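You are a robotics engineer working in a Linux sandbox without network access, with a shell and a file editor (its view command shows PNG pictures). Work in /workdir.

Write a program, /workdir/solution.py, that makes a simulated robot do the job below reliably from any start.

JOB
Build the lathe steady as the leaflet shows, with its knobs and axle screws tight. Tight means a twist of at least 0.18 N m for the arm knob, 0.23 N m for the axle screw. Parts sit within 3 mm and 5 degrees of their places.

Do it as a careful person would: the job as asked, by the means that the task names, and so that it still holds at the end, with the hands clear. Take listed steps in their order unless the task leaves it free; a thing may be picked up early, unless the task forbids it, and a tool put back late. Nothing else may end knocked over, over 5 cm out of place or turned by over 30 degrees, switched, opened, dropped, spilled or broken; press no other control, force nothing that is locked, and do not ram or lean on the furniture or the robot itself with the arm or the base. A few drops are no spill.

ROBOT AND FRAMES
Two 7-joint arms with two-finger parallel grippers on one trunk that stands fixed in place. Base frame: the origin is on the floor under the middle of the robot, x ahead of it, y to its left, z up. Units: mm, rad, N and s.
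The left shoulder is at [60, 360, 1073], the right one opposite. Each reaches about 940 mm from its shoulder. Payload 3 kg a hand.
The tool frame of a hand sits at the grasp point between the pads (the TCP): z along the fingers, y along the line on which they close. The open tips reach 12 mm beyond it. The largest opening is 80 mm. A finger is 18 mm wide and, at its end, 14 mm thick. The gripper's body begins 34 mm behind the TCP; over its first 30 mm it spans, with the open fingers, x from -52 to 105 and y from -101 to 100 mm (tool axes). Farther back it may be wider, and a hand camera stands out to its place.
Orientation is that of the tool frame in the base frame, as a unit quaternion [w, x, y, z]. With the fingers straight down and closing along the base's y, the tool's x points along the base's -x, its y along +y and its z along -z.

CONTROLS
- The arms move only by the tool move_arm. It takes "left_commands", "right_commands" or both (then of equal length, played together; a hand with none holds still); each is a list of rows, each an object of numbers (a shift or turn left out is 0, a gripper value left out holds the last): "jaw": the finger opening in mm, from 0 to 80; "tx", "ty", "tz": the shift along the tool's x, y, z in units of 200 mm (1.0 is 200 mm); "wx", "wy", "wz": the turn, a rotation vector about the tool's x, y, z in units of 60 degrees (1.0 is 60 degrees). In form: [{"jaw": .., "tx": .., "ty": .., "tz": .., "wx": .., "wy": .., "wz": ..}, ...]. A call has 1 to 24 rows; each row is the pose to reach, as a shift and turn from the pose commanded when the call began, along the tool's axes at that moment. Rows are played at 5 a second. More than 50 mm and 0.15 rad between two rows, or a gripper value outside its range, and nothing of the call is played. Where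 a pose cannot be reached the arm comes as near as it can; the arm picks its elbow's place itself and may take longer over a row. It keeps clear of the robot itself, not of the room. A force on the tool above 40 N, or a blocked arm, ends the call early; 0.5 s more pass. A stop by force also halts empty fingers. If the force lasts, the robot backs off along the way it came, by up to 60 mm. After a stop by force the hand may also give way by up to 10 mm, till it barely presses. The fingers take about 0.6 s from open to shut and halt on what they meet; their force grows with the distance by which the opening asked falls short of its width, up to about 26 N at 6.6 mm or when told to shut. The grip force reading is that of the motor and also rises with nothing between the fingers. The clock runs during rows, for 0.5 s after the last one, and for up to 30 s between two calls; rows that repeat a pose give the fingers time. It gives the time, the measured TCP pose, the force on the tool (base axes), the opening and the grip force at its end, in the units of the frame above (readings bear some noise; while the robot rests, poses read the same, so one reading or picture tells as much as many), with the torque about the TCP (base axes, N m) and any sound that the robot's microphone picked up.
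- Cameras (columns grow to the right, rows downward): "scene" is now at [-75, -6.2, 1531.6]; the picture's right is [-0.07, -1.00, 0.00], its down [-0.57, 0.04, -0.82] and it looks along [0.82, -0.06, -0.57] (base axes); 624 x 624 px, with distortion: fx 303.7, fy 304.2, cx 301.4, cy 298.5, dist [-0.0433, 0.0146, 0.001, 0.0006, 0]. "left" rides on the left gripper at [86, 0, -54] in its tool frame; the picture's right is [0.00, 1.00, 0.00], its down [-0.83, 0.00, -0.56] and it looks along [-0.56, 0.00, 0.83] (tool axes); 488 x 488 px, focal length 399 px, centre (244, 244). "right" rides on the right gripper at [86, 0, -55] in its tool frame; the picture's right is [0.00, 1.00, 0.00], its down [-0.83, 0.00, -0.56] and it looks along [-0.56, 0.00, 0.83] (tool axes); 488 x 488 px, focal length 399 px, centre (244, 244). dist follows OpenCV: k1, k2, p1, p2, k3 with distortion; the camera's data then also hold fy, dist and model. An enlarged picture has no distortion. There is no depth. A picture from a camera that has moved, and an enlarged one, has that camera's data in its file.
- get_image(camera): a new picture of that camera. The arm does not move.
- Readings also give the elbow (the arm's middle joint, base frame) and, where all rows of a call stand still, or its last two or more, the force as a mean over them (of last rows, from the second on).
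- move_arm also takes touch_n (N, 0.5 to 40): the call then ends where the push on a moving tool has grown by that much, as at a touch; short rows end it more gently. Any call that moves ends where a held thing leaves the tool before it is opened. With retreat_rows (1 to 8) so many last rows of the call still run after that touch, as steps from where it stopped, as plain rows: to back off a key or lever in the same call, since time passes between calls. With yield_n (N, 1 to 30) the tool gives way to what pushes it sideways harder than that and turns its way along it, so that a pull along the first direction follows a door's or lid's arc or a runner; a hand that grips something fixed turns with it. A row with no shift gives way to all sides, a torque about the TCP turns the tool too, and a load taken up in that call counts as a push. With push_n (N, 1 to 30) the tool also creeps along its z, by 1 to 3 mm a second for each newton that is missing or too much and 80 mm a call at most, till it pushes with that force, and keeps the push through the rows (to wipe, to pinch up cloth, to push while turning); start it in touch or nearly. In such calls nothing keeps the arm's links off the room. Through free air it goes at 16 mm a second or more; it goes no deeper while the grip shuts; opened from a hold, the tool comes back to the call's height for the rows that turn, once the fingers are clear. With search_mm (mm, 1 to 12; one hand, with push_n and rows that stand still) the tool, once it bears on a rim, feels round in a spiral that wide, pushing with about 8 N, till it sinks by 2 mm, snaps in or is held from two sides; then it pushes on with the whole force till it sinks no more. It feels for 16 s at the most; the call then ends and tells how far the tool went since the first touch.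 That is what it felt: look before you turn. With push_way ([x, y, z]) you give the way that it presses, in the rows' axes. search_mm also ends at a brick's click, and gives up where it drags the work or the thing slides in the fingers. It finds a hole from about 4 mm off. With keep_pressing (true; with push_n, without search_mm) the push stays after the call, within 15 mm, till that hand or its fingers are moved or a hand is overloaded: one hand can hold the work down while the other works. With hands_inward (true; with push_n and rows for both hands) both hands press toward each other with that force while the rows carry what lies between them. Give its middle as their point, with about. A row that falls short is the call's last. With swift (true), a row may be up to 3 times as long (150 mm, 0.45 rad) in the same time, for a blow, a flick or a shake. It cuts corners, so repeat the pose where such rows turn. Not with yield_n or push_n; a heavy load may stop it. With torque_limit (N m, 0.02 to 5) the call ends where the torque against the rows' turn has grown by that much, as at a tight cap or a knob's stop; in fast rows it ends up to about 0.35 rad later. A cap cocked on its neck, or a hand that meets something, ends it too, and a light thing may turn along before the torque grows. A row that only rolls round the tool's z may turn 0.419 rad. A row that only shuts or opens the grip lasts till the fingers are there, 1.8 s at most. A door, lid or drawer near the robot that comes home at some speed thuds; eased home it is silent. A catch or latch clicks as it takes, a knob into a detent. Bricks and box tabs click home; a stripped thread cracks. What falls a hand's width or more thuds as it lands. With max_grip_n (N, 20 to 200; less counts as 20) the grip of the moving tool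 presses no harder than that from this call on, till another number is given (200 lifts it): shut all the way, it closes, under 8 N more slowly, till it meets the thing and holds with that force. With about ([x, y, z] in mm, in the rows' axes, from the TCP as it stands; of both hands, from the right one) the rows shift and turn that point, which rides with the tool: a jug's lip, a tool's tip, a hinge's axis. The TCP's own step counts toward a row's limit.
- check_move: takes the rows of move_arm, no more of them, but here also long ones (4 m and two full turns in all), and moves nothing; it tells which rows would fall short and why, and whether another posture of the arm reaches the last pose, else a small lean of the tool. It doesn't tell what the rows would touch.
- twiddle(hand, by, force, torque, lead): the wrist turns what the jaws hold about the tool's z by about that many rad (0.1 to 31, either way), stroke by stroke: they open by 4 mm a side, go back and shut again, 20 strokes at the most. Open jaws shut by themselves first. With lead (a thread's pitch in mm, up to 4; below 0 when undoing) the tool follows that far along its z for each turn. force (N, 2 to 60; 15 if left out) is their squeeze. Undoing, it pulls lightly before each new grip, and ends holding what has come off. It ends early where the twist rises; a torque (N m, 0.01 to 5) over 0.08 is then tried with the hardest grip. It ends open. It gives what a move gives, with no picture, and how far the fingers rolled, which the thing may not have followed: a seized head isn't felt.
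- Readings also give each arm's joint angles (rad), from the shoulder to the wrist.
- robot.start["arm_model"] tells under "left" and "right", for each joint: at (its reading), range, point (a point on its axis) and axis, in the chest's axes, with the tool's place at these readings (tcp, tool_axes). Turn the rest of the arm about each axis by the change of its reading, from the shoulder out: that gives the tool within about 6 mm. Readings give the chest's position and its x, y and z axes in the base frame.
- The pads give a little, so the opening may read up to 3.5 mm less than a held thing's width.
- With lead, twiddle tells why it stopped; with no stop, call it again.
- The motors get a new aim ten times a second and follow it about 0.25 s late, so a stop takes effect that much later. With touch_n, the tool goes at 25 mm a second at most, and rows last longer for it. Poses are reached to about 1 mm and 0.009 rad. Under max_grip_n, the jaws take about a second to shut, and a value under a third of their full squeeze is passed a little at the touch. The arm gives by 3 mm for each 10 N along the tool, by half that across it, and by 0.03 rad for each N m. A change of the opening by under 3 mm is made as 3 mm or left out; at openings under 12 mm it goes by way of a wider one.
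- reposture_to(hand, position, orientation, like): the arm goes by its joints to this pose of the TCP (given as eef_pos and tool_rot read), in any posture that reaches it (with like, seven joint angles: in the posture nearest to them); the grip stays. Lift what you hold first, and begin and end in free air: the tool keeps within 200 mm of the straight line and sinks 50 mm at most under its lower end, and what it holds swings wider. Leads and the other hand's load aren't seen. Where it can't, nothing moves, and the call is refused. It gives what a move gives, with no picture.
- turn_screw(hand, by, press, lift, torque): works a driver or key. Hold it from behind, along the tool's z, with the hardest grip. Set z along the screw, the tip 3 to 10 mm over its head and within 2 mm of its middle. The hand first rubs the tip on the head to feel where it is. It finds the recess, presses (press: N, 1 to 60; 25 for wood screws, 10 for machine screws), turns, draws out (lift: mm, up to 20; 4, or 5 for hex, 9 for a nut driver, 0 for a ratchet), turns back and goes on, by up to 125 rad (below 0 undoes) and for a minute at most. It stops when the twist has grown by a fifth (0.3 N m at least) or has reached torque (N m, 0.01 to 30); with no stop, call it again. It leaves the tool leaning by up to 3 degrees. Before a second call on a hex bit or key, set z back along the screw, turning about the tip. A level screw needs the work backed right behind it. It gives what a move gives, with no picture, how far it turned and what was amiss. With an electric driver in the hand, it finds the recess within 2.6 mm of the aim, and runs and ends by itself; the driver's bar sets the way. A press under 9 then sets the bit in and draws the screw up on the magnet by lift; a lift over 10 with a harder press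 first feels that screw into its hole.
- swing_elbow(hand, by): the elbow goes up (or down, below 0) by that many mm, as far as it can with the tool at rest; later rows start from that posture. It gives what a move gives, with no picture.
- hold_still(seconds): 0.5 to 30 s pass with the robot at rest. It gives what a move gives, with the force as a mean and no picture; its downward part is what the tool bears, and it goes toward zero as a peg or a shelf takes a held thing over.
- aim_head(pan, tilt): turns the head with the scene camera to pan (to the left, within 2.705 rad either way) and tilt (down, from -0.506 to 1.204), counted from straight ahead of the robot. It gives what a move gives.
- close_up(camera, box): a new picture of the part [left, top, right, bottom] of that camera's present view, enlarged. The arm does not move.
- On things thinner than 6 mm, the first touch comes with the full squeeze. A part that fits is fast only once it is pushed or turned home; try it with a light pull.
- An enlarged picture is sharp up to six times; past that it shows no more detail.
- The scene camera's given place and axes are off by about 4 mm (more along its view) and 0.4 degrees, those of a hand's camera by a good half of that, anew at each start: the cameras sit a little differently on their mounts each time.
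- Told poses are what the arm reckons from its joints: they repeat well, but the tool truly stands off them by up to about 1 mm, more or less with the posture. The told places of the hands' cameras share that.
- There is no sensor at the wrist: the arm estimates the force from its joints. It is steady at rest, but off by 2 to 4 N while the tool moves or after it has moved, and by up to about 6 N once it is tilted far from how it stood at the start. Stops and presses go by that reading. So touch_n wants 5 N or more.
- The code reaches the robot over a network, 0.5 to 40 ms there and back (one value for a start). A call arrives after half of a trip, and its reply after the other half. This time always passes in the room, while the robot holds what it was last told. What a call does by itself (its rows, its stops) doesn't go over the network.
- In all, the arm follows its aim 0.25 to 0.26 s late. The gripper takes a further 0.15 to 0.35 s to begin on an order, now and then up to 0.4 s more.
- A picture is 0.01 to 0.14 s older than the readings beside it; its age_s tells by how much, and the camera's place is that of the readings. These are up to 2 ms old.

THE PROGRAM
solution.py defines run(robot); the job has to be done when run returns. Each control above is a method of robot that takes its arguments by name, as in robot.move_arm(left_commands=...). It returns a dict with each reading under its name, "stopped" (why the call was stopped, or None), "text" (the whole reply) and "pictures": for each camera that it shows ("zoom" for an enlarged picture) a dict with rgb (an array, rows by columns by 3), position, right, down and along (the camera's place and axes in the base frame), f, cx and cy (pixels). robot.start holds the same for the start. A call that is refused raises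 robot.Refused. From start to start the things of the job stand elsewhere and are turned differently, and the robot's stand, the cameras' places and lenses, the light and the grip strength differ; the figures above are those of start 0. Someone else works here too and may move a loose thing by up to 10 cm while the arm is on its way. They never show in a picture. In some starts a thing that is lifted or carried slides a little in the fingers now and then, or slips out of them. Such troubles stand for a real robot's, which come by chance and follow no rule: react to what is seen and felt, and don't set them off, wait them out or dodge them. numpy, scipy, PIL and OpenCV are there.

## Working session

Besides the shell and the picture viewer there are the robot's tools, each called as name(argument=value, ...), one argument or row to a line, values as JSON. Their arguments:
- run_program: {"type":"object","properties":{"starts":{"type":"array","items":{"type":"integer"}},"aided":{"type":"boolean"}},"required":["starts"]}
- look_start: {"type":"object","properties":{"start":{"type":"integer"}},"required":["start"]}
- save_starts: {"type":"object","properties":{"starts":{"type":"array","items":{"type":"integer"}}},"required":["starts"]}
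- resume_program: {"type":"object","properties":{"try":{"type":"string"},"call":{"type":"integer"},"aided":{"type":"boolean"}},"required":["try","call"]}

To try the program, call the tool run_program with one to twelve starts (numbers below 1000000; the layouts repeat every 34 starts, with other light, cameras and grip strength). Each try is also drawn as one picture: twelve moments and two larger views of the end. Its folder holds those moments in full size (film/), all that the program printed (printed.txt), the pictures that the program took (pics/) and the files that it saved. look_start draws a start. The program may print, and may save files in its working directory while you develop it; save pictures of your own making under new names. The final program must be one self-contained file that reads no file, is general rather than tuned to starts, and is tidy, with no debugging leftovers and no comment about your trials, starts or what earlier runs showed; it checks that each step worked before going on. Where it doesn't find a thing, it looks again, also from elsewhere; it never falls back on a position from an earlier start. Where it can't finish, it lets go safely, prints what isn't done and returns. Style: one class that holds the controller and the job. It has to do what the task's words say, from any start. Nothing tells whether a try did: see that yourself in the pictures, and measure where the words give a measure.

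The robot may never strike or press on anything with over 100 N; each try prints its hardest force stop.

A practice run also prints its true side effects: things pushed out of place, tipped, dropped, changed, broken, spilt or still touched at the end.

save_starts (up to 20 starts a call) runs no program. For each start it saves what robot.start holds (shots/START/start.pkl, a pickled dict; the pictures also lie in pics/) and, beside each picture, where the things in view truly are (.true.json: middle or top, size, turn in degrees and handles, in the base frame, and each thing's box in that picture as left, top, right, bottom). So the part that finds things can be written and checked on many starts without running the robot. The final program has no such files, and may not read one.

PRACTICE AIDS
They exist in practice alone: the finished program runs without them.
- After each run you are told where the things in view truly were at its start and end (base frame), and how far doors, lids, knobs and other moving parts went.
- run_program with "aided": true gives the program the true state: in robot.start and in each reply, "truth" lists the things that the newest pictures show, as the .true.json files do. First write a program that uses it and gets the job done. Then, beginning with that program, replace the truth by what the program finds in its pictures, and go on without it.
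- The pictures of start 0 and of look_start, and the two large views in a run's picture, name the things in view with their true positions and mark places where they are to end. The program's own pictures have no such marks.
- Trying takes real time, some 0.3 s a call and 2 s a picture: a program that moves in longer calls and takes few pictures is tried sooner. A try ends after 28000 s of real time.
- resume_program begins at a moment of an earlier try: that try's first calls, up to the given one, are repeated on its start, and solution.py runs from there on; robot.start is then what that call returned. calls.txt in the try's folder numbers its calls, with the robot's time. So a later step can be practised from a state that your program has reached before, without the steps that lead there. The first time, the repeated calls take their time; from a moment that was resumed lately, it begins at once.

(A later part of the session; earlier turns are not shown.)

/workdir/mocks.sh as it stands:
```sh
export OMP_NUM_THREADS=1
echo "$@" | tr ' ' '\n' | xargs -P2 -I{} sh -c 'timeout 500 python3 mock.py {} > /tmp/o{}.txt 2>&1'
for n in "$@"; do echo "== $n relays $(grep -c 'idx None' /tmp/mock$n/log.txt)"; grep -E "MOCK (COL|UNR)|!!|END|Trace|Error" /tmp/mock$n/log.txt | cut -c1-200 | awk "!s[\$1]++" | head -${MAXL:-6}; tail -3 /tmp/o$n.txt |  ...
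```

```bash
cd /workdir && cat src/g_ctrl.py | sed -n 1,500p
```

```text
# ---------------------------------------------------------------- the robot at work

BENCH_LEVEL, SURVEY_HEIGHT, HOVER = 749.0, 1210.0, 55.0
PARKED = {hand: tool_pose([500, 420 * side, 1040], 0) for hand, side in SIDES.items()}
LOOKING_DOWN = np.array([[0, -1, 0], [-1, 0, 0], [0, 0, -1.0]])
STATIONS = (("left", 65), ("left", 260), ("left", 455), ("right", -520), ("right", -325), ("right", -130))
TILES = [[left, top, left + 174, top + 174] for top in (0, 174) for left in (70, 244)]
ROW_KEYS = ("tx", "ty", "tz", "wx", "wy", "wz")
ORDER = ("foot", "arm", "washer", "knob", "axle", "wheel", "screw")
THREAD_START = {"knob": 6.2, "screw": 4.5}
WIGGLE = ((1, 0), (2, 0), (2, 0), (0, 0), (-2, 0), (-2, 0), (-1, 2), (1, 2), (1, 0), (1, -2), (-1, -2), (0, 0), (0, 0), (0, 0))
PECKS = ((0, 0), (1.8, 0), (-1.8, 0), (0, 1.7), (0, -1.7), (3.6, 0), (-3.6, 0))
PITCH, KNOB_TORQUE, SCREW_TORQUE, STROKE = 1.0, 0.3, 0.33, deg(300)


class Builder:
    """Drives the robot and keeps what is known about the bench. A step that goes wrong raises RuntimeError."""

    def __init__(self, robot):
        self.robot, self.state, self.cameras = robot, robot.start, {}
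        for hand in HANDS:
            picture = robot.start["pictures"][hand]
            left, _, right = np.linalg.svd(np.c_[picture["right"], picture["down"], picture["along"]])
            self.cameras[hand] = Bag(frame=inverse(self.tool(hand)) @ pose(picture["position"], left @ right),
                                     f=picture["f"], centre=np.array([picture["cx"], picture["cy"]]) - 0.5)
        self.bench = np.full(MAP_SIZE, BENCH_LEVEL + 130, np.float32)
        self.board = self.ring = self.home = self.key = self.held = self.attempt = self.unchecked = None
        self.loose, self.fitted, self.snug, self.tight = [], {}, set(), set()
        self.flops, self.resets, self.unsure = [], [], False

    # ------------------------------------------------------------ moving

    def call(self, control, **arguments):
        reply = getattr(self.robot, control)(**arguments)
        if "left_eef_pos" in reply:
            self.state = reply
        return reply

    def tool(self, hand):
        rotation = Rotation.from_quat(np.roll(self.state[hand + "_tool_rot"], -1))
        return pose(self.state[hand + "_eef_pos"], rotation.as_matrix())

    def jaw(self, hand):
        return self.state[hand + "_gripper_width"]

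    def roll(self, hand):
        return self.state[hand + "_joint angles"][6]

    def move(self, hand, rows, **options):
        """Plays rows. Gives the reason if they were cut short."""
        return self.call("move_arm", **{hand + "_commands": rows}, **options)["stopped"]

    def play(self, hand, frames, jaw=None, **options):
        """Moves a hand through poses. Gives the reason if it was stopped."""
        frames = [row for before, frame in zip([self.tool(hand), *frames], frames) for row in line(before, frame)]
        for first in range(0, len(frames), 24):
            steps = inverse(self.tool(hand)) @ np.array(frames[first:first + 24])
            rows = [dict(zip(ROW_KEYS, np.r_[step[:3, 3] / 200, turn_vector(step[:3, :3]) / deg(60)].tolist()),
                         **({} if jaw is None else {"jaw": float(jaw)})) for step in steps]
            stopped = self.move(hand, rows, **options)
            if stopped:
                return stopped
        return None

    def glide(self, hand, target, step=45.0, settle=0, **options):
        """Moves a hand in a straight line, in rows of at most `step`, and rests there for `settle` rows."""
        return self.play(hand, line(self.tool(hand), target, step) + [target] * settle, **options)

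    def set_jaw(self, hand, opening):
        self.move(hand, [{"jaw": float(opening)}] * 2)

    def lower(self, hand, target, touch=10.0, stages=((25, 15), (8, 4), (0, 1.5)), up=UP):
        """Goes down to a pose in stages (height, step), which evens out the arm's errors.

        Gives the height at which the tool ends, which is more than zero after a touch.
        """
        for height, step in stages:
            if self.glide(hand, shifted(target, up * height), step, touch_n=touch):
                break
        return (self.tool(hand) - target)[:3, 3] @ up

    def withdraw(self, hand, height=HOVER, up=UP):
        """Goes straight up: slowly at first, and at rest in the end."""
        start = self.tool(hand)
        heights = [*np.arange(4, 13, 4), *np.linspace(12, height, int(height / 20) + 2)[1:], height, height]
        return self.play(hand, [shifted(start, up * rise) for rise in heights])

    def tangled(self, hand):
        """Whether an arm's joints stand otherwise than they would with the elbow up."""
        return abs(self.roll(hand) - posture(hand, self.tool(hand))[2]) > 0.4

    def untangle(self, hand):
        """Brings an arm that has run into its joint limits back to the posture in which it began."""
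        if self.tangled(hand) or not np.isfinite(strain(hand, self.tool(hand))):
            self.glide(hand, shifted(self.tool(hand), UP * max(0, BENCH_LEVEL + 260 - self.tool(hand)[2, 3])))
            self.call("reposture_to", hand=hand, position=PARKED[hand][:3, 3].tolist(),
                      orientation=np.roll(Rotation.from_matrix(PARKED[hand][:3, :3]).as_quat(), 1).tolist(),
                      like=self.robot.start[hand + "_joint angles"])

    def travel(self, hand, target, jaw=None):
        """Takes a hand to a pose, over everything that stands in between. The other hand makes room."""
        other = HANDS[hand == "left"]
        if target is not PARKED[hand] and np.linalg.norm((self.tool(other) - PARKED[other])[:3, 3]) > 30:
            self.travel(other, PARKED[other])
        if self.tangled(hand):
            self.call("swing_elbow", hand=hand, by=300)
        start, body = self.tool(hand), [HAND, fingers(0, np.ceil(max(self.jaw(hand), jaw or 0)), 9)]
        if self.holds(hand):
            body.append(apply(self.held.part, MODELS[self.held.kind].skin))
        floor = np.maximum(widen(self.heights(), 10), BENCH_LEVEL + 20)
        for level in np.arange(min(start[2, 3], target[2, 3]), 1200, 15):
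            first, last = (shifted(frame, UP * max(0, level - frame[2, 3])) for frame in (start, target))
            path = sweep(hand, first, last, self.roll(hand))
            if headroom(floor, path, np.vstack(body)).min() > 10:
                break
        else:
            first, last = start, target
            path = sweep(hand, first, last, self.roll(hand))
        stopped = first[2, 3] > start[2, 3] and self.glide(hand, first)
        stopped = stopped or self.play(hand, [*path[4::4], last, last], jaw)
        stopped = stopped or last[2, 3] > target[2, 3] and self.glide(hand, target, settle=2)
        miss = inverse(self.tool(hand)) @ target
        if stopped or np.linalg.norm(miss[:3, 3]) > 8 or np.linalg.norm(turn_vector(miss[:3, :3])) > 0.08:
            raise RuntimeError(f"the {hand} hand did not get where it was sent ({stopped or 'out of reach'})")

    # ------------------------------------------------------------ what stands where

    def holds(self, hand):
        return self.held is not None and self.held.hand == hand

    def ground(self):
        """Height map of all that a loose part can lie on."""
        return self.bench if self.board is None else build_up(self.bench, solids_of(self.steady()))

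    def steady(self):
        """The ring and the parts on it."""
        return [Bag(kind="ring", pose=self.ring)] + [Bag(kind=kind, pose=self.ring @ frame)
                                                     for (kind, _), frame in self.fitted.items()]

    def heights(self, *without):
        """Height map of everything but these things and what is held."""
        skipped = {id(thing) for thing in (*without, self.held and self.held.thing, None)}
        return build_up(self.ground(), solids_of(thing for thing in [*self.loose, self.key] if id(thing) not in skipped))

    def forget(self, thing):
        self.loose = [other for other in self.loose if other is not thing]

    def bias(self, tools):
        """A cost for tool poses like those that have failed."""
        return sum(6.0 * ((np.linalg.norm((tools - flop)[:, :3, 3], axis=1) < 20)
                          & (np.linalg.norm((tools - flop)[:, :3, :3], axis=(1, 2)) < 0.45)) for flop in self.flops)

    # ------------------------------------------------------------ looking

    def look(self, hand, box=None, screen=None):
        """A shot from a hand's camera, of its whole view or of a box in it."""
        reply = self.call("close_up", camera=hand, box=box) if box else self.call("get_image", camera=hand)
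        picture, tool = reply["pictures"]["zoom" if box else hand], self.tool(hand)
        blinds = finger_blocks(self.jaw(hand))
        if self.holds(hand):
            blinds += [placed(self.held.part, solid) for solid in MODELS[self.held.kind].solids]
        image = np.asarray(picture["rgb"], np.float32)
        return Bag(frame=tool @ self.cameras[hand].frame, f=picture["f"], image=image, size=np.array(image.shape[1::-1]),
                   centre=np.array([picture["cx"], picture["cy"]]) - 0.5, tool=tool, jaw=self.jaw(hand),
                   blinds=[placed(tool, solid) for solid in blinds], screen=screen)

    def box_around(self, hand, point, radius):
        """The box in a hand's view around a point that is given in the tool's frame."""
        camera = self.cameras[hand]
        side = int(2 * camera.centre[0] + 1)
        half = int(np.clip(radius * scale_at(camera, point), side / 12, side / 2))
        middle = np.clip(project(camera, point), half, side - half).astype(int)
        return [*(middle - half).tolist(), *(middle + half).tolist()]

    def look_down_from(self, hand, x, y):
        """Holds a hand's camera high over a place, looking straight down and turned no more than the wrist needs."""
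        tools = np.array([pose([x, y, SURVEY_HEIGHT], turn(UP * yaw) @ LOOKING_DOWN) @ inverse(self.cameras[hand].frame)
                          for yaw in deg([0, 8, -8, 16, -16, 24, -24, 32, -32])])
        self.travel(hand, tools[np.isfinite(strain(hand, tools)).argmax()], 80)

    def seek_ring(self):
        """Finds the ring anywhere on the bench."""
        for hand, x, y in (("right", 690, -100), ("left", 690, 100), ("right", 690, -300), ("left", 620, 0)):
            self.look_down_from(hand, x, y)
            found = find_ring(self.look(hand), assembly(self.fitted), BENCH_LEVEL)
            if found.match > 0.45:
                self.ring = found.pose if self.board is None else shifted(found.pose, UP * (self.ring - found.pose)[2, 3])
                return
        raise RuntimeError("the ring is not in sight")

    def calibrate(self, hand):
        """Measures how a camera sits on its hand, from two opposite views of the ring."""
        outward = (self.ring[:3, 3] - SHOULDERS[hand]) * [1, 1, 0]
        spot, fits = self.ring[:3, 3] + UP * 190 - unit(outward) * max(0, np.linalg.norm(outward) - 750), []
        for yaw, jaw in ((90, 70), (-90, 20)):
            self.travel(hand, tool_pose(spot, bearing(outward) + SIDES[hand] * deg(yaw)), jaw)
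            shot, found = self.look(hand), Bag(pose=self.ring)
            for reach in (8, 2):
                found = fit([shot], MODELS["ring"].layers, found.pose, [4, 4, 4, 0.01, 0.01, 0.01], reach)
            if found.match < 0.45:
                raise RuntimeError("the ring is not where it was seen")
            fits.append(found)
        result = calibrate(fits, self.cameras[hand].frame)
        if np.linalg.norm((result.mount - self.cameras[hand].frame)[:3, 3]) > 10:
            raise RuntimeError(f"the {hand} camera could not be calibrated")
        self.cameras[hand].frame = result.mount
        self.ring = level_pose(result.ring[:3, 3], bearing(result.ring[:3, 0]))

    def tour(self, stations, shift=(0, 0)):
        """Enlarged shots straight down from stations along the bench."""
        found = []
        for hand, y in stations:
            self.look_down_from(hand, self.home[0, 3] - 80 + shift[0], self.home[1, 3] + 12 + y + shift[1])
            found.append([self.look(hand, box) for box in TILES])
        return found

    def stations_near(self, *frames):
        return [(hand, y) for hand, y in STATIONS if any(abs(self.home[1, 3] + 12 + y - frame[1, 3]) < 190 for frame in frames)]

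    def get_bearings(self):
        """Calibrates the cameras and finds the ring, the board, the key and the loose parts."""
        self.seek_ring()
        for hand in ("right", "left"):
            self.calibrate(hand)
        self.home = self.ring
        stations = self.tour(STATIONS)
        tiles = sum(stations, [])
        board = fit(tiles, MODELS["board"].layers, self.ring @ level_pose([-12.5, 0, 0], np.pi / 2), [8, 8, 0, 0, 0, 0.02], 8,
                    slack=SLACK).pose
        self.board, self.bench = board, bench_heights(board)
        stand = board @ level_pose(KEY_BLOCK * [1, 1, 0] + UP * 2, np.pi / 2)
        self.key = Bag(kind="key", pose=fit_key(tiles, board, stand).pose, stowed=True)
        self.bench = build_up(self.bench, [solid for view in self.take_stock(stations) for solid in cloth_solids(view)])

    def take_stock(self, stations):
        """Checks the loose parts that these shots show and looks for those that are missing. Gives the plan views."""
        tiles, ground = sum(stations, []), self.ground()
        screen, relief = build_up(ground, solids_of([self.key])), terrain(ground)
        for tile in tiles:
            tile.screen, tile.tones = screen, tones(tile, ground, self.board[2, 3])
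        views = [mosaic(shots, self.board[2, 3] + 6) for shots in stations]
        for thing in list(self.loose):
            if any(in_view(tile, centre_of(thing), -1) for tile in tiles):
                seen = examine(thing.kind, facing(tiles, centre_of(thing)), thing.pose, relief, 4)
                self.forget(thing)
                self.loose += [seen] * (seen.merit > 0.55)
        fixed = [solid for solid in solids_of([self.key, *self.steady()]) if not getattr(solid, "bore", 0)]
        racks = [placed(self.board, solid) for solid in MODELS["board"].solids[1:]]
        for (known, least), kind in product(((fixed + racks, 0.5), (fixed, 0.3)), COUNTS):
            if self.missing(kind):
                found = find_parts(kind, self.missing(kind), tiles, views, relief, known + solids_of(self.loose))
                self.loose += [thing for thing in found if thing.merit > least]
        return views

    def missing(self, kind):
        return COUNTS[kind] - sum(thing.kind == kind for thing in self.loose + self.steady())

    def search_for(self, kind):
        """Looks the bench over, from more and more places, till a loose part of a kind is known."""
        for shift in ((0, 0), (-70, 95), (60, -60)):
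            if not any(thing.kind == kind for thing in self.loose):
                self.take_stock(self.tour(STATIONS, shift))
        if not any(thing.kind == kind for thing in self.loose):
            raise RuntimeError(f"no {kind} is in sight")

    def sight_ring(self, hand):
        """The fit of the ring, which may have been dragged or turned, from where a hand is."""
        shot, layers, doubt = self.look(hand, screen=self.heights()), assembly(self.fitted), [3, 3, 0.1, 0, 0, 0.03]
        best = fit([shot], layers, self.ring, doubt, 4)
        for guess in level_guesses(shot, layers, self.ring, self.tool(hand)[:3, 3]) if best.match < 0.8 else []:
            found = fit([shot], layers, guess, doubt, 4)
            best = found if found.match > best.match + 0.04 else best
        return Bag(pose=best.pose, match=best.match, shot=shot)

    def see_ring(self, hand):
        """Corrects the ring's pose from where a hand is. Gives the shot."""
        found = self.sight_ring(hand)
        if found.match < 0.45:
            raise RuntimeError("the ring is not where it was")
        self.ring = found.pose
        return found.shot

    def see_seated(self, hand, kind, index):
        """Corrects the poses of the ring and of a part on it from where a hand is. Gives whether the part is there."""
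        shot, shape, frame = self.see_ring(hand), MODELS[kind], self.fitted[kind, index]
        shot.screen = build_up(self.bench, solids_of(Bag(kind=key[0], pose=self.ring @ other)
                                                     for key, other in self.fitted.items() if key[1] != index))
        if kind == "arm":
            return self.see_arm(shot, index)
        expected = self.seat_in(shot, kind, index) @ frame
        doubt = [0.5, 0.5, 2, 0, 0, 0.15] if kind in THREAD_START else [3, 3, 0.1, 0, 0, 0.1]
        starts = [level_pose(UP * z, deg(spin)) for spin in (0, 20, 40) for z in (0, 3)] if kind == "knob" else [np.eye(4)]
        found = best_of(fit([shot], shape.layers, expected @ start, doubt, 3, shape.middle) for start in starts)
        if found.match < 0.45 or np.linalg.norm((found.pose - expected)[:2, 3]) > 2.5:
            return False
        if kind in THREAD_START:
            moved = frame @ inverse(expected) @ found.pose
            self.fitted[kind, index] = level_pose(np.r_[frame[:2, 3], moved[2, 3]], bearing(moved[:3, 0]))
        if kind == "wheel":
            self.fitted[kind, index] = shifted(frame, (inverse(self.ring) @ found.pose - frame)[:3, 3] * [1, 1, 0])
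        if kind in ("washer", "knob"):
            self.see_arm(shot, index)
        return True

    def see_arm(self, shot, index):
        """Corrects the pose of an arm, which slides and swings till it is clamped. Gives whether it is there."""
        arm, focus = self.fitted["arm", index], (*seat_of("washer", index, self.fitted)[:2, 3], 100)
        around, own = (assembly(self.fitted, lambda key: (key == ("arm", index)) == muted) for muted in (True, False))
        found = fit([shot], around, self.ring, [1.5, 1.5, 0, 0, 0, 0.01], 3, focus=focus)
        ring = found.pose if found.match > 0.5 else self.ring
        found = best_of(fit([shot], own, ring @ pose(arm[:3, 0] * slide), [3, 3, 0.1, 0, 0, 0.1], 3, arm[:3, 3])
                        for slide in (0, -6, 6))
        moved = inverse(ring) @ found.pose @ arm
        there = found.match > 0.55 and abs((inverse(arm) @ moved)[1, 3]) < 2
        if there:
            self.fitted["arm", index] = moved
        return there

    def seat_in(self, shot, kind, index):
        """The ring's pose as the surroundings of one seat show it."""
        focus = (*seat_of(kind, index, self.fitted)[:2, 3], 60 if kind in BARS else 30)
        found = fit([shot], assembly(self.fitted), self.ring, [0.7, 0.7, 0, 0, 0, 0], 1.5, focus=focus)
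        return found.pose if found.match > 0.5 and found.seen > 30 else self.ring

    def see_loose(self, hand, thing):
        """Corrects a loose part's pose from where a hand is, unless it is hidden from there."""
        kind, ground = thing.kind, self.ground()
        shot, relief = self.look(hand, screen=self.heights(thing)), terrain(ground)
        if in_sight(shot, apply(thing.pose, MODELS[kind].skin)).mean() < 0.3:
            return
        shot.tones = tones(shot, ground, self.board[2, 3])
        seen = examine(kind, [shot], thing.pose, relief, 5)
        if seen.merit < 0.6:
            rotations = attitudes(kind, [0] if kind in (*DISCS, "knob") else [], 20) + [thing.pose[:3, :3]]
            seen = max(seen, identify(kind, [shot], centre_of(thing), rotations, relief), key=lambda found: found.merit)
        if seen.merit < 0.3:
            self.forget(thing)
            raise RuntimeError(f"the {kind} is not where it was")
        thing.pose = seen.pose

    def see_held(self):
        """Checks the grip and measures how the part lies in the fingers, in which it may have slid or swung."""
        held = self.check_grip()
        shape, grasped = MODELS[held.kind], apply(inverse(held.part), UP * 5)
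        size = np.ptp(shape.skin, axis=0).max()
        shot = self.look(held.hand, self.box_around(held.hand, apply(held.part, shape.middle), 10 + size / 2))
        shot.frame, shot.blinds = self.cameras[held.hand].frame, finger_blocks(shot.jaw)
        best = fit([shot], shape.layers, held.part, held.grip.doubt, 4, grasped)
        swings = {"key": sorted(range(-75, 76, 15), key=abs), "screw": ()}.get(held.kind, (0, 12, -12))
        for angle, slide in product(swings, (0, 6)):
            if best.match < 0.6:
                start = turned(shifted(held.part, UP * slide), [0, deg(angle), 0], UP * 5)
                found = fit([shot], shape.layers, start, [3, 0.3, 3, 0.01, 0.12, 0.01], 4 + size / 15, grasped)
                best = found if found.match > max(best.match + 0.15, 0.6) and found.seen > 40 else best
        if best.match > 0.4:
            held.part = best.pose

    # ------------------------------------------------------------ taking and setting down

    def check_grip(self):
        held = self.held
        if not held.grip.reading[0] < self.jaw(held.hand) < held.grip.reading[1]:
            self.held = None
            self.set_jaw(held.hand, max(held.origin.opening, self.jaw(held.hand)))
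            raise RuntimeError(f"the {held.kind} is not in the fingers")
        return held

    def seize(self, thing, stance, tool, up=UP):
        """Goes down to a tool pose and closes the fingers on a thing."""
        hand, grip = stance.hand, stance.grip
        if self.lower(hand, tool, up=up) > 2.5:
            raise RuntimeError(f"the hand was stopped on its way down to the {thing.kind}")
        self.set_jaw(hand, 0)
        self.held = Bag(thing=thing, kind=thing.kind, hand=hand, grip=grip, part=grip.part,
                        origin=Bag(hand=hand, grip=grip, tool=tool, opening=stance.opening))
        self.check_grip()

    def release(self, opening, up=UP):
        """Lets go and draws back."""
        hand, self.held = self.held.hand, None
        self.set_jaw(hand, opening)
        if self.withdraw(hand, up=up):
            raise RuntimeError("the hand was caught as it drew back")

    def adapted(self, stance, thing, frame, part):
        """A stance made to suit a part's pose on the bench and its pose in the hand, or None if there is no room for that.

        The hand turns along with the part if it can; else it only shifts.
        """
        middle, planned = MODELS[thing.kind].middle, stance.tool
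        turning = nearest_twin(thing.kind, frame, planned @ part) @ inverse(part)
        shifting = shifted(planned, apply(frame, middle) - apply(planned @ part, middle))
        if np.abs(apply(turning, fingers(0, 40, 99)) - apply(planned, fingers(0, 40, 99))).max() < 1.5:
            return Bag(**{**vars(stance), "tool": turning})
        room, swung = margins(self.heights(thing)), np.linalg.norm(turn_vector(turning[:3, :3].T @ planned[:3, :3]))
        for tool, fair in ((turning, angle_between(turning[:3, 2], planned[:3, 2]) < 0.2), (shifting, swung < 0.15)):
            cost, opening = tightness(room, tool[None], stance.grip.width)
            if fair and np.isfinite(cost[0] + strain(stance.hand, tool)):
                return Bag(**{**vars(stance), "tool": tool, "opening": opening[0]})
        return None

    def pick(self, thing, planned):
        """Lifts a loose part. Does not, and gives False, if a closer look shows that it lies too differently."""
        hand, kind, self.attempt = planned.hand, thing.kind, planned.tool
        self.travel(hand, shifted(planned.tool, UP * HOVER), planned.opening)
        self.see_loose(hand, thing)
        stance = self.adapted(planned, thing, thing.pose, planned.grip.part)
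        if not stance:
            return False
        tool = stance.tool
        if abs(stance.opening - self.jaw(hand)) > 2 or np.linalg.norm((tool - planned.tool)[:3]) > 4:
            self.travel(hand, shifted(tool, UP * HOVER), stance.opening)
        self.seize(thing, stance, tool)
        if self.withdraw(hand):
            raise RuntimeError(f"the {kind} did not come away")
        self.check_grip()
        return True

    def set_down(self, stance):
        """Sets the held part down on the bench."""
        held, rest, self.attempt = self.held, stance.tool @ stance.grip.part, stance.tool
        self.travel(held.hand, shifted(stance.tool, UP * HOVER))
        self.see_held()
        height = self.lower(held.hand, (self.adapted(stance, held.thing, rest, held.part) or stance).tool, 8.0)
        if height > 6 and stance is not held.origin:
            raise RuntimeError(f"the place for the {held.kind} is not free")
        held.thing.pose = lowered(held.kind, self.tool(held.hand) @ held.part, terrain(self.ground()))
        self.release(stance.opening)

    def push(self, thing, push):
        """Pushes a loose part along with the shut fingers and looks where it ends."""
        hand, before, self.attempt = push.hand, centre_of(thing), push.tool
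        self.travel(hand, shifted(push.tool, UP * HOVER), 0)
        self.see_loose(hand, thing)
        if np.linalg.norm(centre_of(thing) - before) < 3:
            if self.lower(hand, push.tool, 8.0) > 1.5:
                raise RuntimeError(f"the hand was stopped on its way down beside the {thing.kind}")
            self.glide(hand, push.end, 4, touch_n=10)
            self.glide(hand, shifted(self.tool(hand), unit((push.tool - push.end)[:3, 3]) * 6))
            self.withdraw(hand)
            self.flops.append(push.tool)
            self.take_stock(self.tour(self.stations_near(push.end)))

    def shift(self, plan):
        """Brings a loose part to another place on the bench."""
        if hasattr(plan, "push"):
            self.push(plan.thing, plan.push)
        elif self.pick(plan.thing, plan.pick):
            self.set_down(plan.put)

    # ------------------------------------------------------------ choosing what to do

    def picks(self, thing, choices, room, hands=HANDS):
        """The ways to take a thing with one of some grips, or with none given by pinching it, for each hand that has any."""
        frames, choices = (thing.pose[None], pinches(thing)) if choices is None else (twins(thing.kind, thing.pose), choices)
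        found = {hand: stances(hand, frames, choices, room, 0.0, self.bias) for hand in hands}
        return {hand: picks for hand, picks in found.items() if picks}

    def pick_cost(self, thing, choices, room, hands=HANDS):
        return min((pick.cost + pick.grip.cost for picks in self.picks(thing, choices, room, hands).values()
                    for pick in picks.values()), default=np.inf)

    def plan_direct(self, thing, goals, room):
        """The best plan that takes a thing with one grip to one of the goals, which are stances by hand."""
        return cheapest(plan for goal in goals for hand, puts in goal.items()
                        for picks in self.picks(thing, [put.grip for put in puts.values()], room, [hand]).values()
                        for plan in pairings(picks, puts))

    def plan_detour(self, thing, tilts, sequel, hands=HANDS, reach=800, keep_out=(), pinch=False):
        """The best plan that sets a thing down, with the first of the tilts that serves, within reach of one of the hands.

        sequel(thing, room) is the cost of going on from there.
        """
        heights = self.heights(thing)
        room = margins(heights)
        picks = {hand: varied(own) for hand, own in self.picks(thing, None if pinch else grips(thing.kind), room).items()}
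        if not picks:
            return None

        def rank(middles):
            spans = [np.min([np.hypot(*(middles - SHOULDERS[hand])[:, :2].T) for hand in group], 0) for group in (picks, hands)]
            return (sum(np.where(span < reach, (np.maximum(span - 620, 0) / 180) ** 2, np.inf) for span in spans)
                    + np.linalg.norm(middles - centre_of(thing), axis=1) / 400
                    + 2.0 * (apply(inverse(self.board), middles)[:, 0] < -150))

        ample, taken = margins(widen(heights, 2)), build_up(heights, [*keep_out, *self.reserved(self.ring)])
        for tilt in tilts:
            plan = plan_setting_down(thing.kind, picks, resting_places(thing.kind, tilt, self.board, taken, rank), room, self.bias,
                                     lambda rest: sequel(Bag(kind=thing.kind, pose=rest), ample))
            if plan:
                return Bag(**vars(plan), thing=thing, index=None)
        return None

    def reserved(self, ring):
        """The room in which a loose part would be hemmed in by the finished steady."""
        return [placed(ring, solid) for solid in STEADY_ROOM]

    def plan_clearing(self, thing, keep_out):
```

```bash
cd /workdir && (./mocks.sh 21 2010)
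```

```text
== 21 relays 13
 848 1503.8 END undone [] real 93 cpu 92
== 2010 relays 12
 480  753.7   MOCK COLLISION -4.1 [ 782.7 -480.4  755.4] yaw-20 lean8>160
 593  917.6   MOCK COLLISION -1.8 [ 636.4 -470.2  759.1] yaw-48 lean41>122
 713 1106.8   !! pick RuntimeError('the screw is not where it was')
 865 1507.2 END undone [] real 112 cpu 111
```

```bash
cd /workdir && cat src/g_ctrl.py | sed -n 500,760p
```

```text
    def plan_clearing(self, thing, keep_out):
        """A plan that takes a thing out of some solids."""
        plans = (self.plan_detour(thing, REST_TILTS[thing.kind], lambda *_: 0.0, keep_out=keep_out, pinch=pinch)
                 for pinch in (False, True))
        return next(filter(None, plans), None)

    def plans_to_free(self, thing):
        """Plans for a thing that cannot be gripped: its neighbours are moved away, or it is pinched or pushed out of its corner."""
        def distance(other):
            return np.linalg.norm(centre_of(other) - centre_of(thing))

        room, choices = margins(self.heights(thing)), grips(thing.kind)
        neighbours = sorted((other for other in self.loose if 0 < distance(other) < 130), key=distance)
        clearings = (self.plan_clearing(other, [cylinder(130, 0, 2000, centre_of(thing)[:2])]) for other in neighbours)
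        if self.pick_cost(thing, choices, margins(self.heights(*self.loose))) < self.pick_cost(thing, choices, room):
            yield from clearings
        yield self.plan_detour(thing, REST_TILTS[thing.kind], lambda moved, room: self.pick_cost(moved, choices, room), pinch=True)
        push = plan_push(thing, room, self.bias, lambda frame: self.pick_cost(Bag(kind=thing.kind, pose=frame), choices, room))
        yield push and Bag(thing=thing, push=push, index=None)
        yield from clearings

    def plans(self, kind):
        """Moves toward mounting a part, the most direct first: to its seat `index` or, with none, to a better place."""
        things, room = [thing for thing in self.loose if thing.kind == kind], margins(self.heights())
        goals = {index: {hand: stances(hand, twins(kind, self.ring @ seat_of(kind, index, self.fitted)), grips(kind, True),
                                       room, None, self.bias) for hand in HANDS}
                 for index in range(COUNTS[kind]) if (kind, index) not in self.fitted}
        hands = [hand for hand in HANDS if any(goal[hand] for goal in goals.values())]
        if not hands:
            raise RuntimeError(f"the seat of the {kind} is out of reach")
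        options, rooms = {index: [] for index in goals}, [margins(self.heights(thing)) for thing in things]
        for (thing, room), (index, goal) in product(zip(things, rooms), goals.items()):
            plan = self.plan_direct(thing, [goal], room)
            options[index] += [Bag(**vars(plan), thing=thing, index=index)] if plan else []
        yield cheapest(min(filter(None, options.values()), key=len, default=[]))

        def mounting(thing, room):
            return getattr(self.plan_direct(thing, goals.values(), room), "cost", np.inf)

        def handing_over(thing, room):
            return self.pick_cost(thing, grips(kind), room, hands)

        def standing_up(thing, room):
            return self.pick_cost(thing, [grip for grip in grips(kind) if grip.across and -64 < grip.family[0] <= 0], room, hands)

        yield cheapest(filter(None, [self.plan_detour(thing, REST_TILTS[kind][:1], mounting, hands) for thing in things]))
        for thing, room in zip(things, rooms):
            if handing_over(thing, room) == np.inf:
                yield self.plan_detour(thing, REST_TILTS[kind][:1], handing_over, hands, 900)
            if kind in ("axle", "knob"):
                yield self.plan_detour(thing, [99 if kind == "axle" else 90], standing_up, hands)
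        for thing in things:
            yield from self.plans_to_free(thing)

    def plan(self, kind):
        plan = next(filter(None, self.plans(kind)), None)
        if not plan:
            raise RuntimeError(f"no {kind} can be taken as it lies")
        return plan

    # ------------------------------------------------------------ mounting

    def add(self, kind):
        """Mounts one more part of a kind."""
        for _ in range(10):
            self.place_ring()
            self.search_for(kind)
            plan = self.plan(kind)
            if plan.index is None:
                self.shift(plan)
            elif self.pick(plan.thing, plan.pick):
                self.mount(plan.index, plan.put)
                return
        raise RuntimeError(f"no {kind} could be brought to its seat")

    def mount(self, index, stance):
        """Puts the held part on its seat, lets go and checks it."""
        held, self.attempt = self.held, stance.tool
        hand, kind, rise = held.hand, held.kind, max(stance.grip.rise, THREAD_START.get(held.kind, 0.0))
        hover = shifted(stance.tool, UP * (HOLDS[kind].entry - stance.grip.rise + 35))
        if kind in BARS:  # a bar hides its own seat, which is therefore seen from one side
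            hover = min((hover @ pose([0, side, 0]) for side in (55, -55)), key=lambda tool: posture(hand, tool)[0])
        for _ in range(3):
            self.travel(hand, hover)
            self.see_held()
            seat = self.seat_in(self.see_ring(hand), kind, index) @ seat_of(kind, index, self.fitted)
            frame = nearest_twin(kind, seat, stance.tool @ held.part)
            if self.insert(hand, shifted(frame, UP * rise) @ inverse(held.part), HOLDS[kind].entry - rise, kind):
                break
            self.withdraw(hand, hover[2, 3] - self.tool(hand)[2, 3])
        else:
            raise RuntimeError(f"the {kind} would not go on its seat")
        if kind == "knob":
            self.stroke(hand, push_n=5)
        self.forget(held.thing)
        seat = shifted(seat_of(kind, index, self.fitted), UP * THREAD_START.get(kind, 0.0))
        self.fitted[kind, index] = nearest_twin(kind, seat, inverse(self.ring) @ self.tool(hand) @ held.part)
        self.unchecked = hand, kind, index
        self.release(stance.opening)
        self.confirm(*self.unchecked)

    def insert(self, hand, target, depth, kind):
        """Lowers the held part through the last `depth` mm of its way, feeling for the opening. Gives whether it is home."""
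        stages = ((depth + 14, 12), (depth + 3, 4), (-0.5, 1.5))
        if kind == "screw":
            for offset in PECKS:
                aim = shifted(target, turn(UP * bearing(target[:3, 2])) @ [*offset, 0])
                if self.lower(hand, aim, 6.0, stages[any(offset):]) < depth - 4:
                    return True
                self.glide(hand, shifted(self.tool(hand), UP * 10), 5)
            return False
        height, push = self.lower(hand, target, 8.0, stages), 15 if kind == "foot" else 8
        if max(2.2, depth - 3) < height < depth + 3:
            self.move(hand, [{}] * 3, push_n=push, search_mm=3)
        elif 1.2 < height < depth - 3:
            self.move(hand, [{"ty": side / 200, "wz": angle / 60} for side, angle in WIGGLE], push_n=push)
        return (self.tool(hand) - target)[2, 3] < 2.2

    def confirm(self, hand, kind, index):
        """Looks, if need be from several sides, whether a part sits on its seat."""
        above = apply(self.ring @ self.fitted[kind, index], UP * (MODELS[kind].height + 60))
        there = np.linalg.norm(self.tool(hand)[:3, 3] - above) < 70 and self.see_seated(hand, kind, index)
        for yaw in deg([45, -45, 110, -110]):
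            tool = tool_pose(above, bearing(above - SHOULDERS[hand]) + yaw)
            if not there and np.isfinite(strain(hand, tool)):
                self.travel(hand, tool, 70)
                there = self.see_seated(hand, kind, index)
        self.unchecked = None
        if not there:
            del self.fitted[kind, index]
            self.snug.discard((kind, index))
            self.tight.discard((kind, index))
            raise RuntimeError(f"the {kind} does not sit on its seat")

    def grip_seated(self, kind, index, choices):
        """Closes a hand on a part that sits on the ring. Gives the stance."""
        thing = Bag(kind=kind, pose=self.ring @ self.fitted[kind, index])
        others = [other for other in self.steady() if not np.array_equal(other.pose, thing.pose)]
        room = margins(build_up(self.bench, solids_of(others + self.loose)))
        stance = cheapest(pick for picks in self.picks(thing, choices, room).values() for pick in picks.values())
        if not stance:
            raise RuntimeError(f"the {kind} on the ring is out of reach")
        self.travel(stance.hand, shifted(stance.tool, UP * HOVER), stance.opening)
        self.confirm(stance.hand, kind, index)
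        frame = nearest_twin(kind, self.ring @ self.fitted[kind, index], stance.tool @ stance.grip.part)
        if np.linalg.norm((self.tool(stance.hand) - stance.tool)[:3, :3]) > 0.1:
            self.travel(stance.hand, shifted(stance.tool, UP * HOVER), stance.opening)
        self.seize(thing, stance, frame @ stance.grip.tool)
        self.held = None
        return stance

    def slot_offset(self, index):
        """How far an arm stands along its slot from where it belongs."""
        return (inverse(seat_of("arm", index, {})) @ self.fitted["arm", index])[0, 3]

    def misplaced(self, index):
        """Whether an arm needs to be set right. More is put up with once it is clamped."""
        miss = np.linalg.norm((seat_of("axle", index, self.fitted) - seat_of("axle", index, {}))[:3, 3])
        clamped = ("knob", index) in self.tight
        return (abs(self.slot_offset(index)) > 1.5 and (miss > 2.6 or not clamped) and ("axle", index) not in self.fitted
                and self.resets.count((index, clamped)) < (2 if clamped else 5))

    def centre_arm(self, index):
        """Slides an arm along its slot till the stud is in the middle."""
        self.resets.append((index, False))
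        stance = self.grip_seated("arm", index, grips("arm", True))
        way = -self.slot_offset(index) * (self.ring @ self.fitted["arm", index])[:3, 0]
        self.lower(stance.hand, shifted(self.tool(stance.hand), way), 8.0, ((2, 1), (0, 0.7)))
        self.fitted["arm", index] = seat_of("arm", index, self.fitted)
        self.set_jaw(stance.hand, stance.opening)
        self.withdraw(stance.hand)
        self.confirm(stance.hand, "arm", index)

    # ------------------------------------------------------------ tightening

    def stroke(self, hand, step=0.4, **options):
        """Turns what a hand grips clockwise for as far as the wrist goes. Gives the reason if it was stopped."""
        angle = max(0.05, SIDES[hand] * (self.roll(hand) - ROLL_MIDDLE) + STROKE / 2)
        turns = np.linspace(0, angle, min(24, int(np.ceil(angle / step))) + 1)[1:]
        rows = [{"wz": float(a / deg(60)), "tz": float(PITCH * a / (2 * np.pi) / 200)} for a in turns]
        return self.move(hand, rows, **options)

    def wind_back(self, stance, spot):
        """Lets go, turns the wrist back by whole sixths of a turn and grips again with the tool at a spot."""
        hand = stance.hand
        self.set_jaw(hand, stance.opening)
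        back = deg(60) * np.floor((ROLL_RANGE - 0.1 - SIDES[hand] * (self.roll(hand) - ROLL_MIDDLE)) / deg(60))
        yaw = attitude(self.tool(hand))[0]
        self.move(hand, [{"wz": float(-a / deg(60))} for a in np.linspace(0, back, int(back / 0.4) + 2)[1:]])
        self.glide(hand, tool_pose(spot, yaw + back))
        self.set_jaw(hand, 0)

    def tighten_knob(self, index):
        """Runs a knob down in long strokes till the twist rises, then has it drawn tight."""
        seat = seat_of("knob", index, self.fitted)
        stance = self.grip_seated("knob", index, grips("knob", True)[:1])
        hand, rise, tight = stance.hand, (self.fitted["knob", index] - seat)[2, 3], False
        try:
            for _ in range(16):
                before = self.roll(hand)
                stopped = self.stroke(hand, 0.4 if rise > 2 else 0.25, torque_limit=0.26 if rise > 2 else 0.18)
                rise = max(0.0, rise - PITCH * abs(self.roll(hand) - before) / (2 * np.pi))
                if stopped:
                    reply = self.call("twiddle", hand=hand, by=0.8, torque=KNOB_TORQUE, lead=PITCH)
                    tight = "torque asked" in (reply["stopped"] or "")
                    if tight:
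                        break
                self.wind_back(stance, apply(self.ring @ seat, stance.grip.tool[:3, 3] + UP * rise))
        finally:
            self.fitted["knob", index] = shifted(seat, UP * rise * (not tight))
            self.set_jaw(hand, stance.opening)
            self.withdraw(hand)
        if not tight:
            raise RuntimeError("the knob did not draw tight")
        self.tight.add(("knob", index))
        self.confirm(hand, "knob", index)
        if (self.fitted["knob", index] - seat)[2, 3] > 2.5:
            self.tight.remove(("knob", index))
            raise RuntimeError("the knob is not down on its washer")

    def ease_knob(self, index):
        """Undoes a knob far enough to free its arm, unless the ring turns along with it."""
        self.resets.append((index, True))
        stance = self.grip_seated("knob", index, grips("knob", True)[:1])
        hand, before = stance.hand, bearing(self.ring[:3, 0])
        self.tight.remove(("knob", index))
        self.move(hand, [{"wz": -angle / 60} for angle in range(3, 25, 3)])
        self.see_ring(hand)
        if abs(wrap(bearing(self.ring[:3, 0]) - before)) < deg(10):
            self.move(hand, [{"wz": -angle / 60, "tz": -PITCH * angle / 360 / 200} for angle in range(12, 97, 12)])
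        self.set_jaw(hand, stance.opening)
        self.withdraw(hand)
        self.confirm(hand, "knob", index)

    def start_screw(self, index):
        """Runs a screw in between the fingertips, leaving the tightening to the key."""
        seat = seat_of("screw", index, self.fitted)
        stance = self.grip_seated("screw", index, [head_grip()])
        hand, rise, stops = stance.hand, THREAD_START["screw"], 0
        self.snug.add(("screw", index))
        for count in range(8):
            if count:
                self.wind_back(stance, apply(self.ring @ seat, stance.grip.tool[:3, 3] + UP * rise))
            before = self.roll(hand)
            stops = stops + 1 if self.stroke(hand, **({"torque_limit": 0.26} if count else {"push_n": 5})) else 0
            rise = max(0.0, rise - PITCH * abs(self.roll(hand) - before) / (2 * np.pi))
            if stops == 2 or rise < 0.3:
                break
        self.fitted["screw", index] = shifted(seat, UP * rise)
        self.set_jaw(hand, stance.opening)
        self.withdraw(hand)
        self.confirm(hand, "screw", index)

    def take_key(self):
        """Draws the key out of its block, with the fingers along its shaft."""
        hand, grip = "right", key_grip(self.key.pose)
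        for look in (True, False):
            tool = within_reach(hand, self.key.pose, grip.part, KEY_GRIP, 5)
            if look:
                self.travel(hand, shifted(tool, -tool[:3, 2] * HOVER), 45)
                self.see_key(hand)
```

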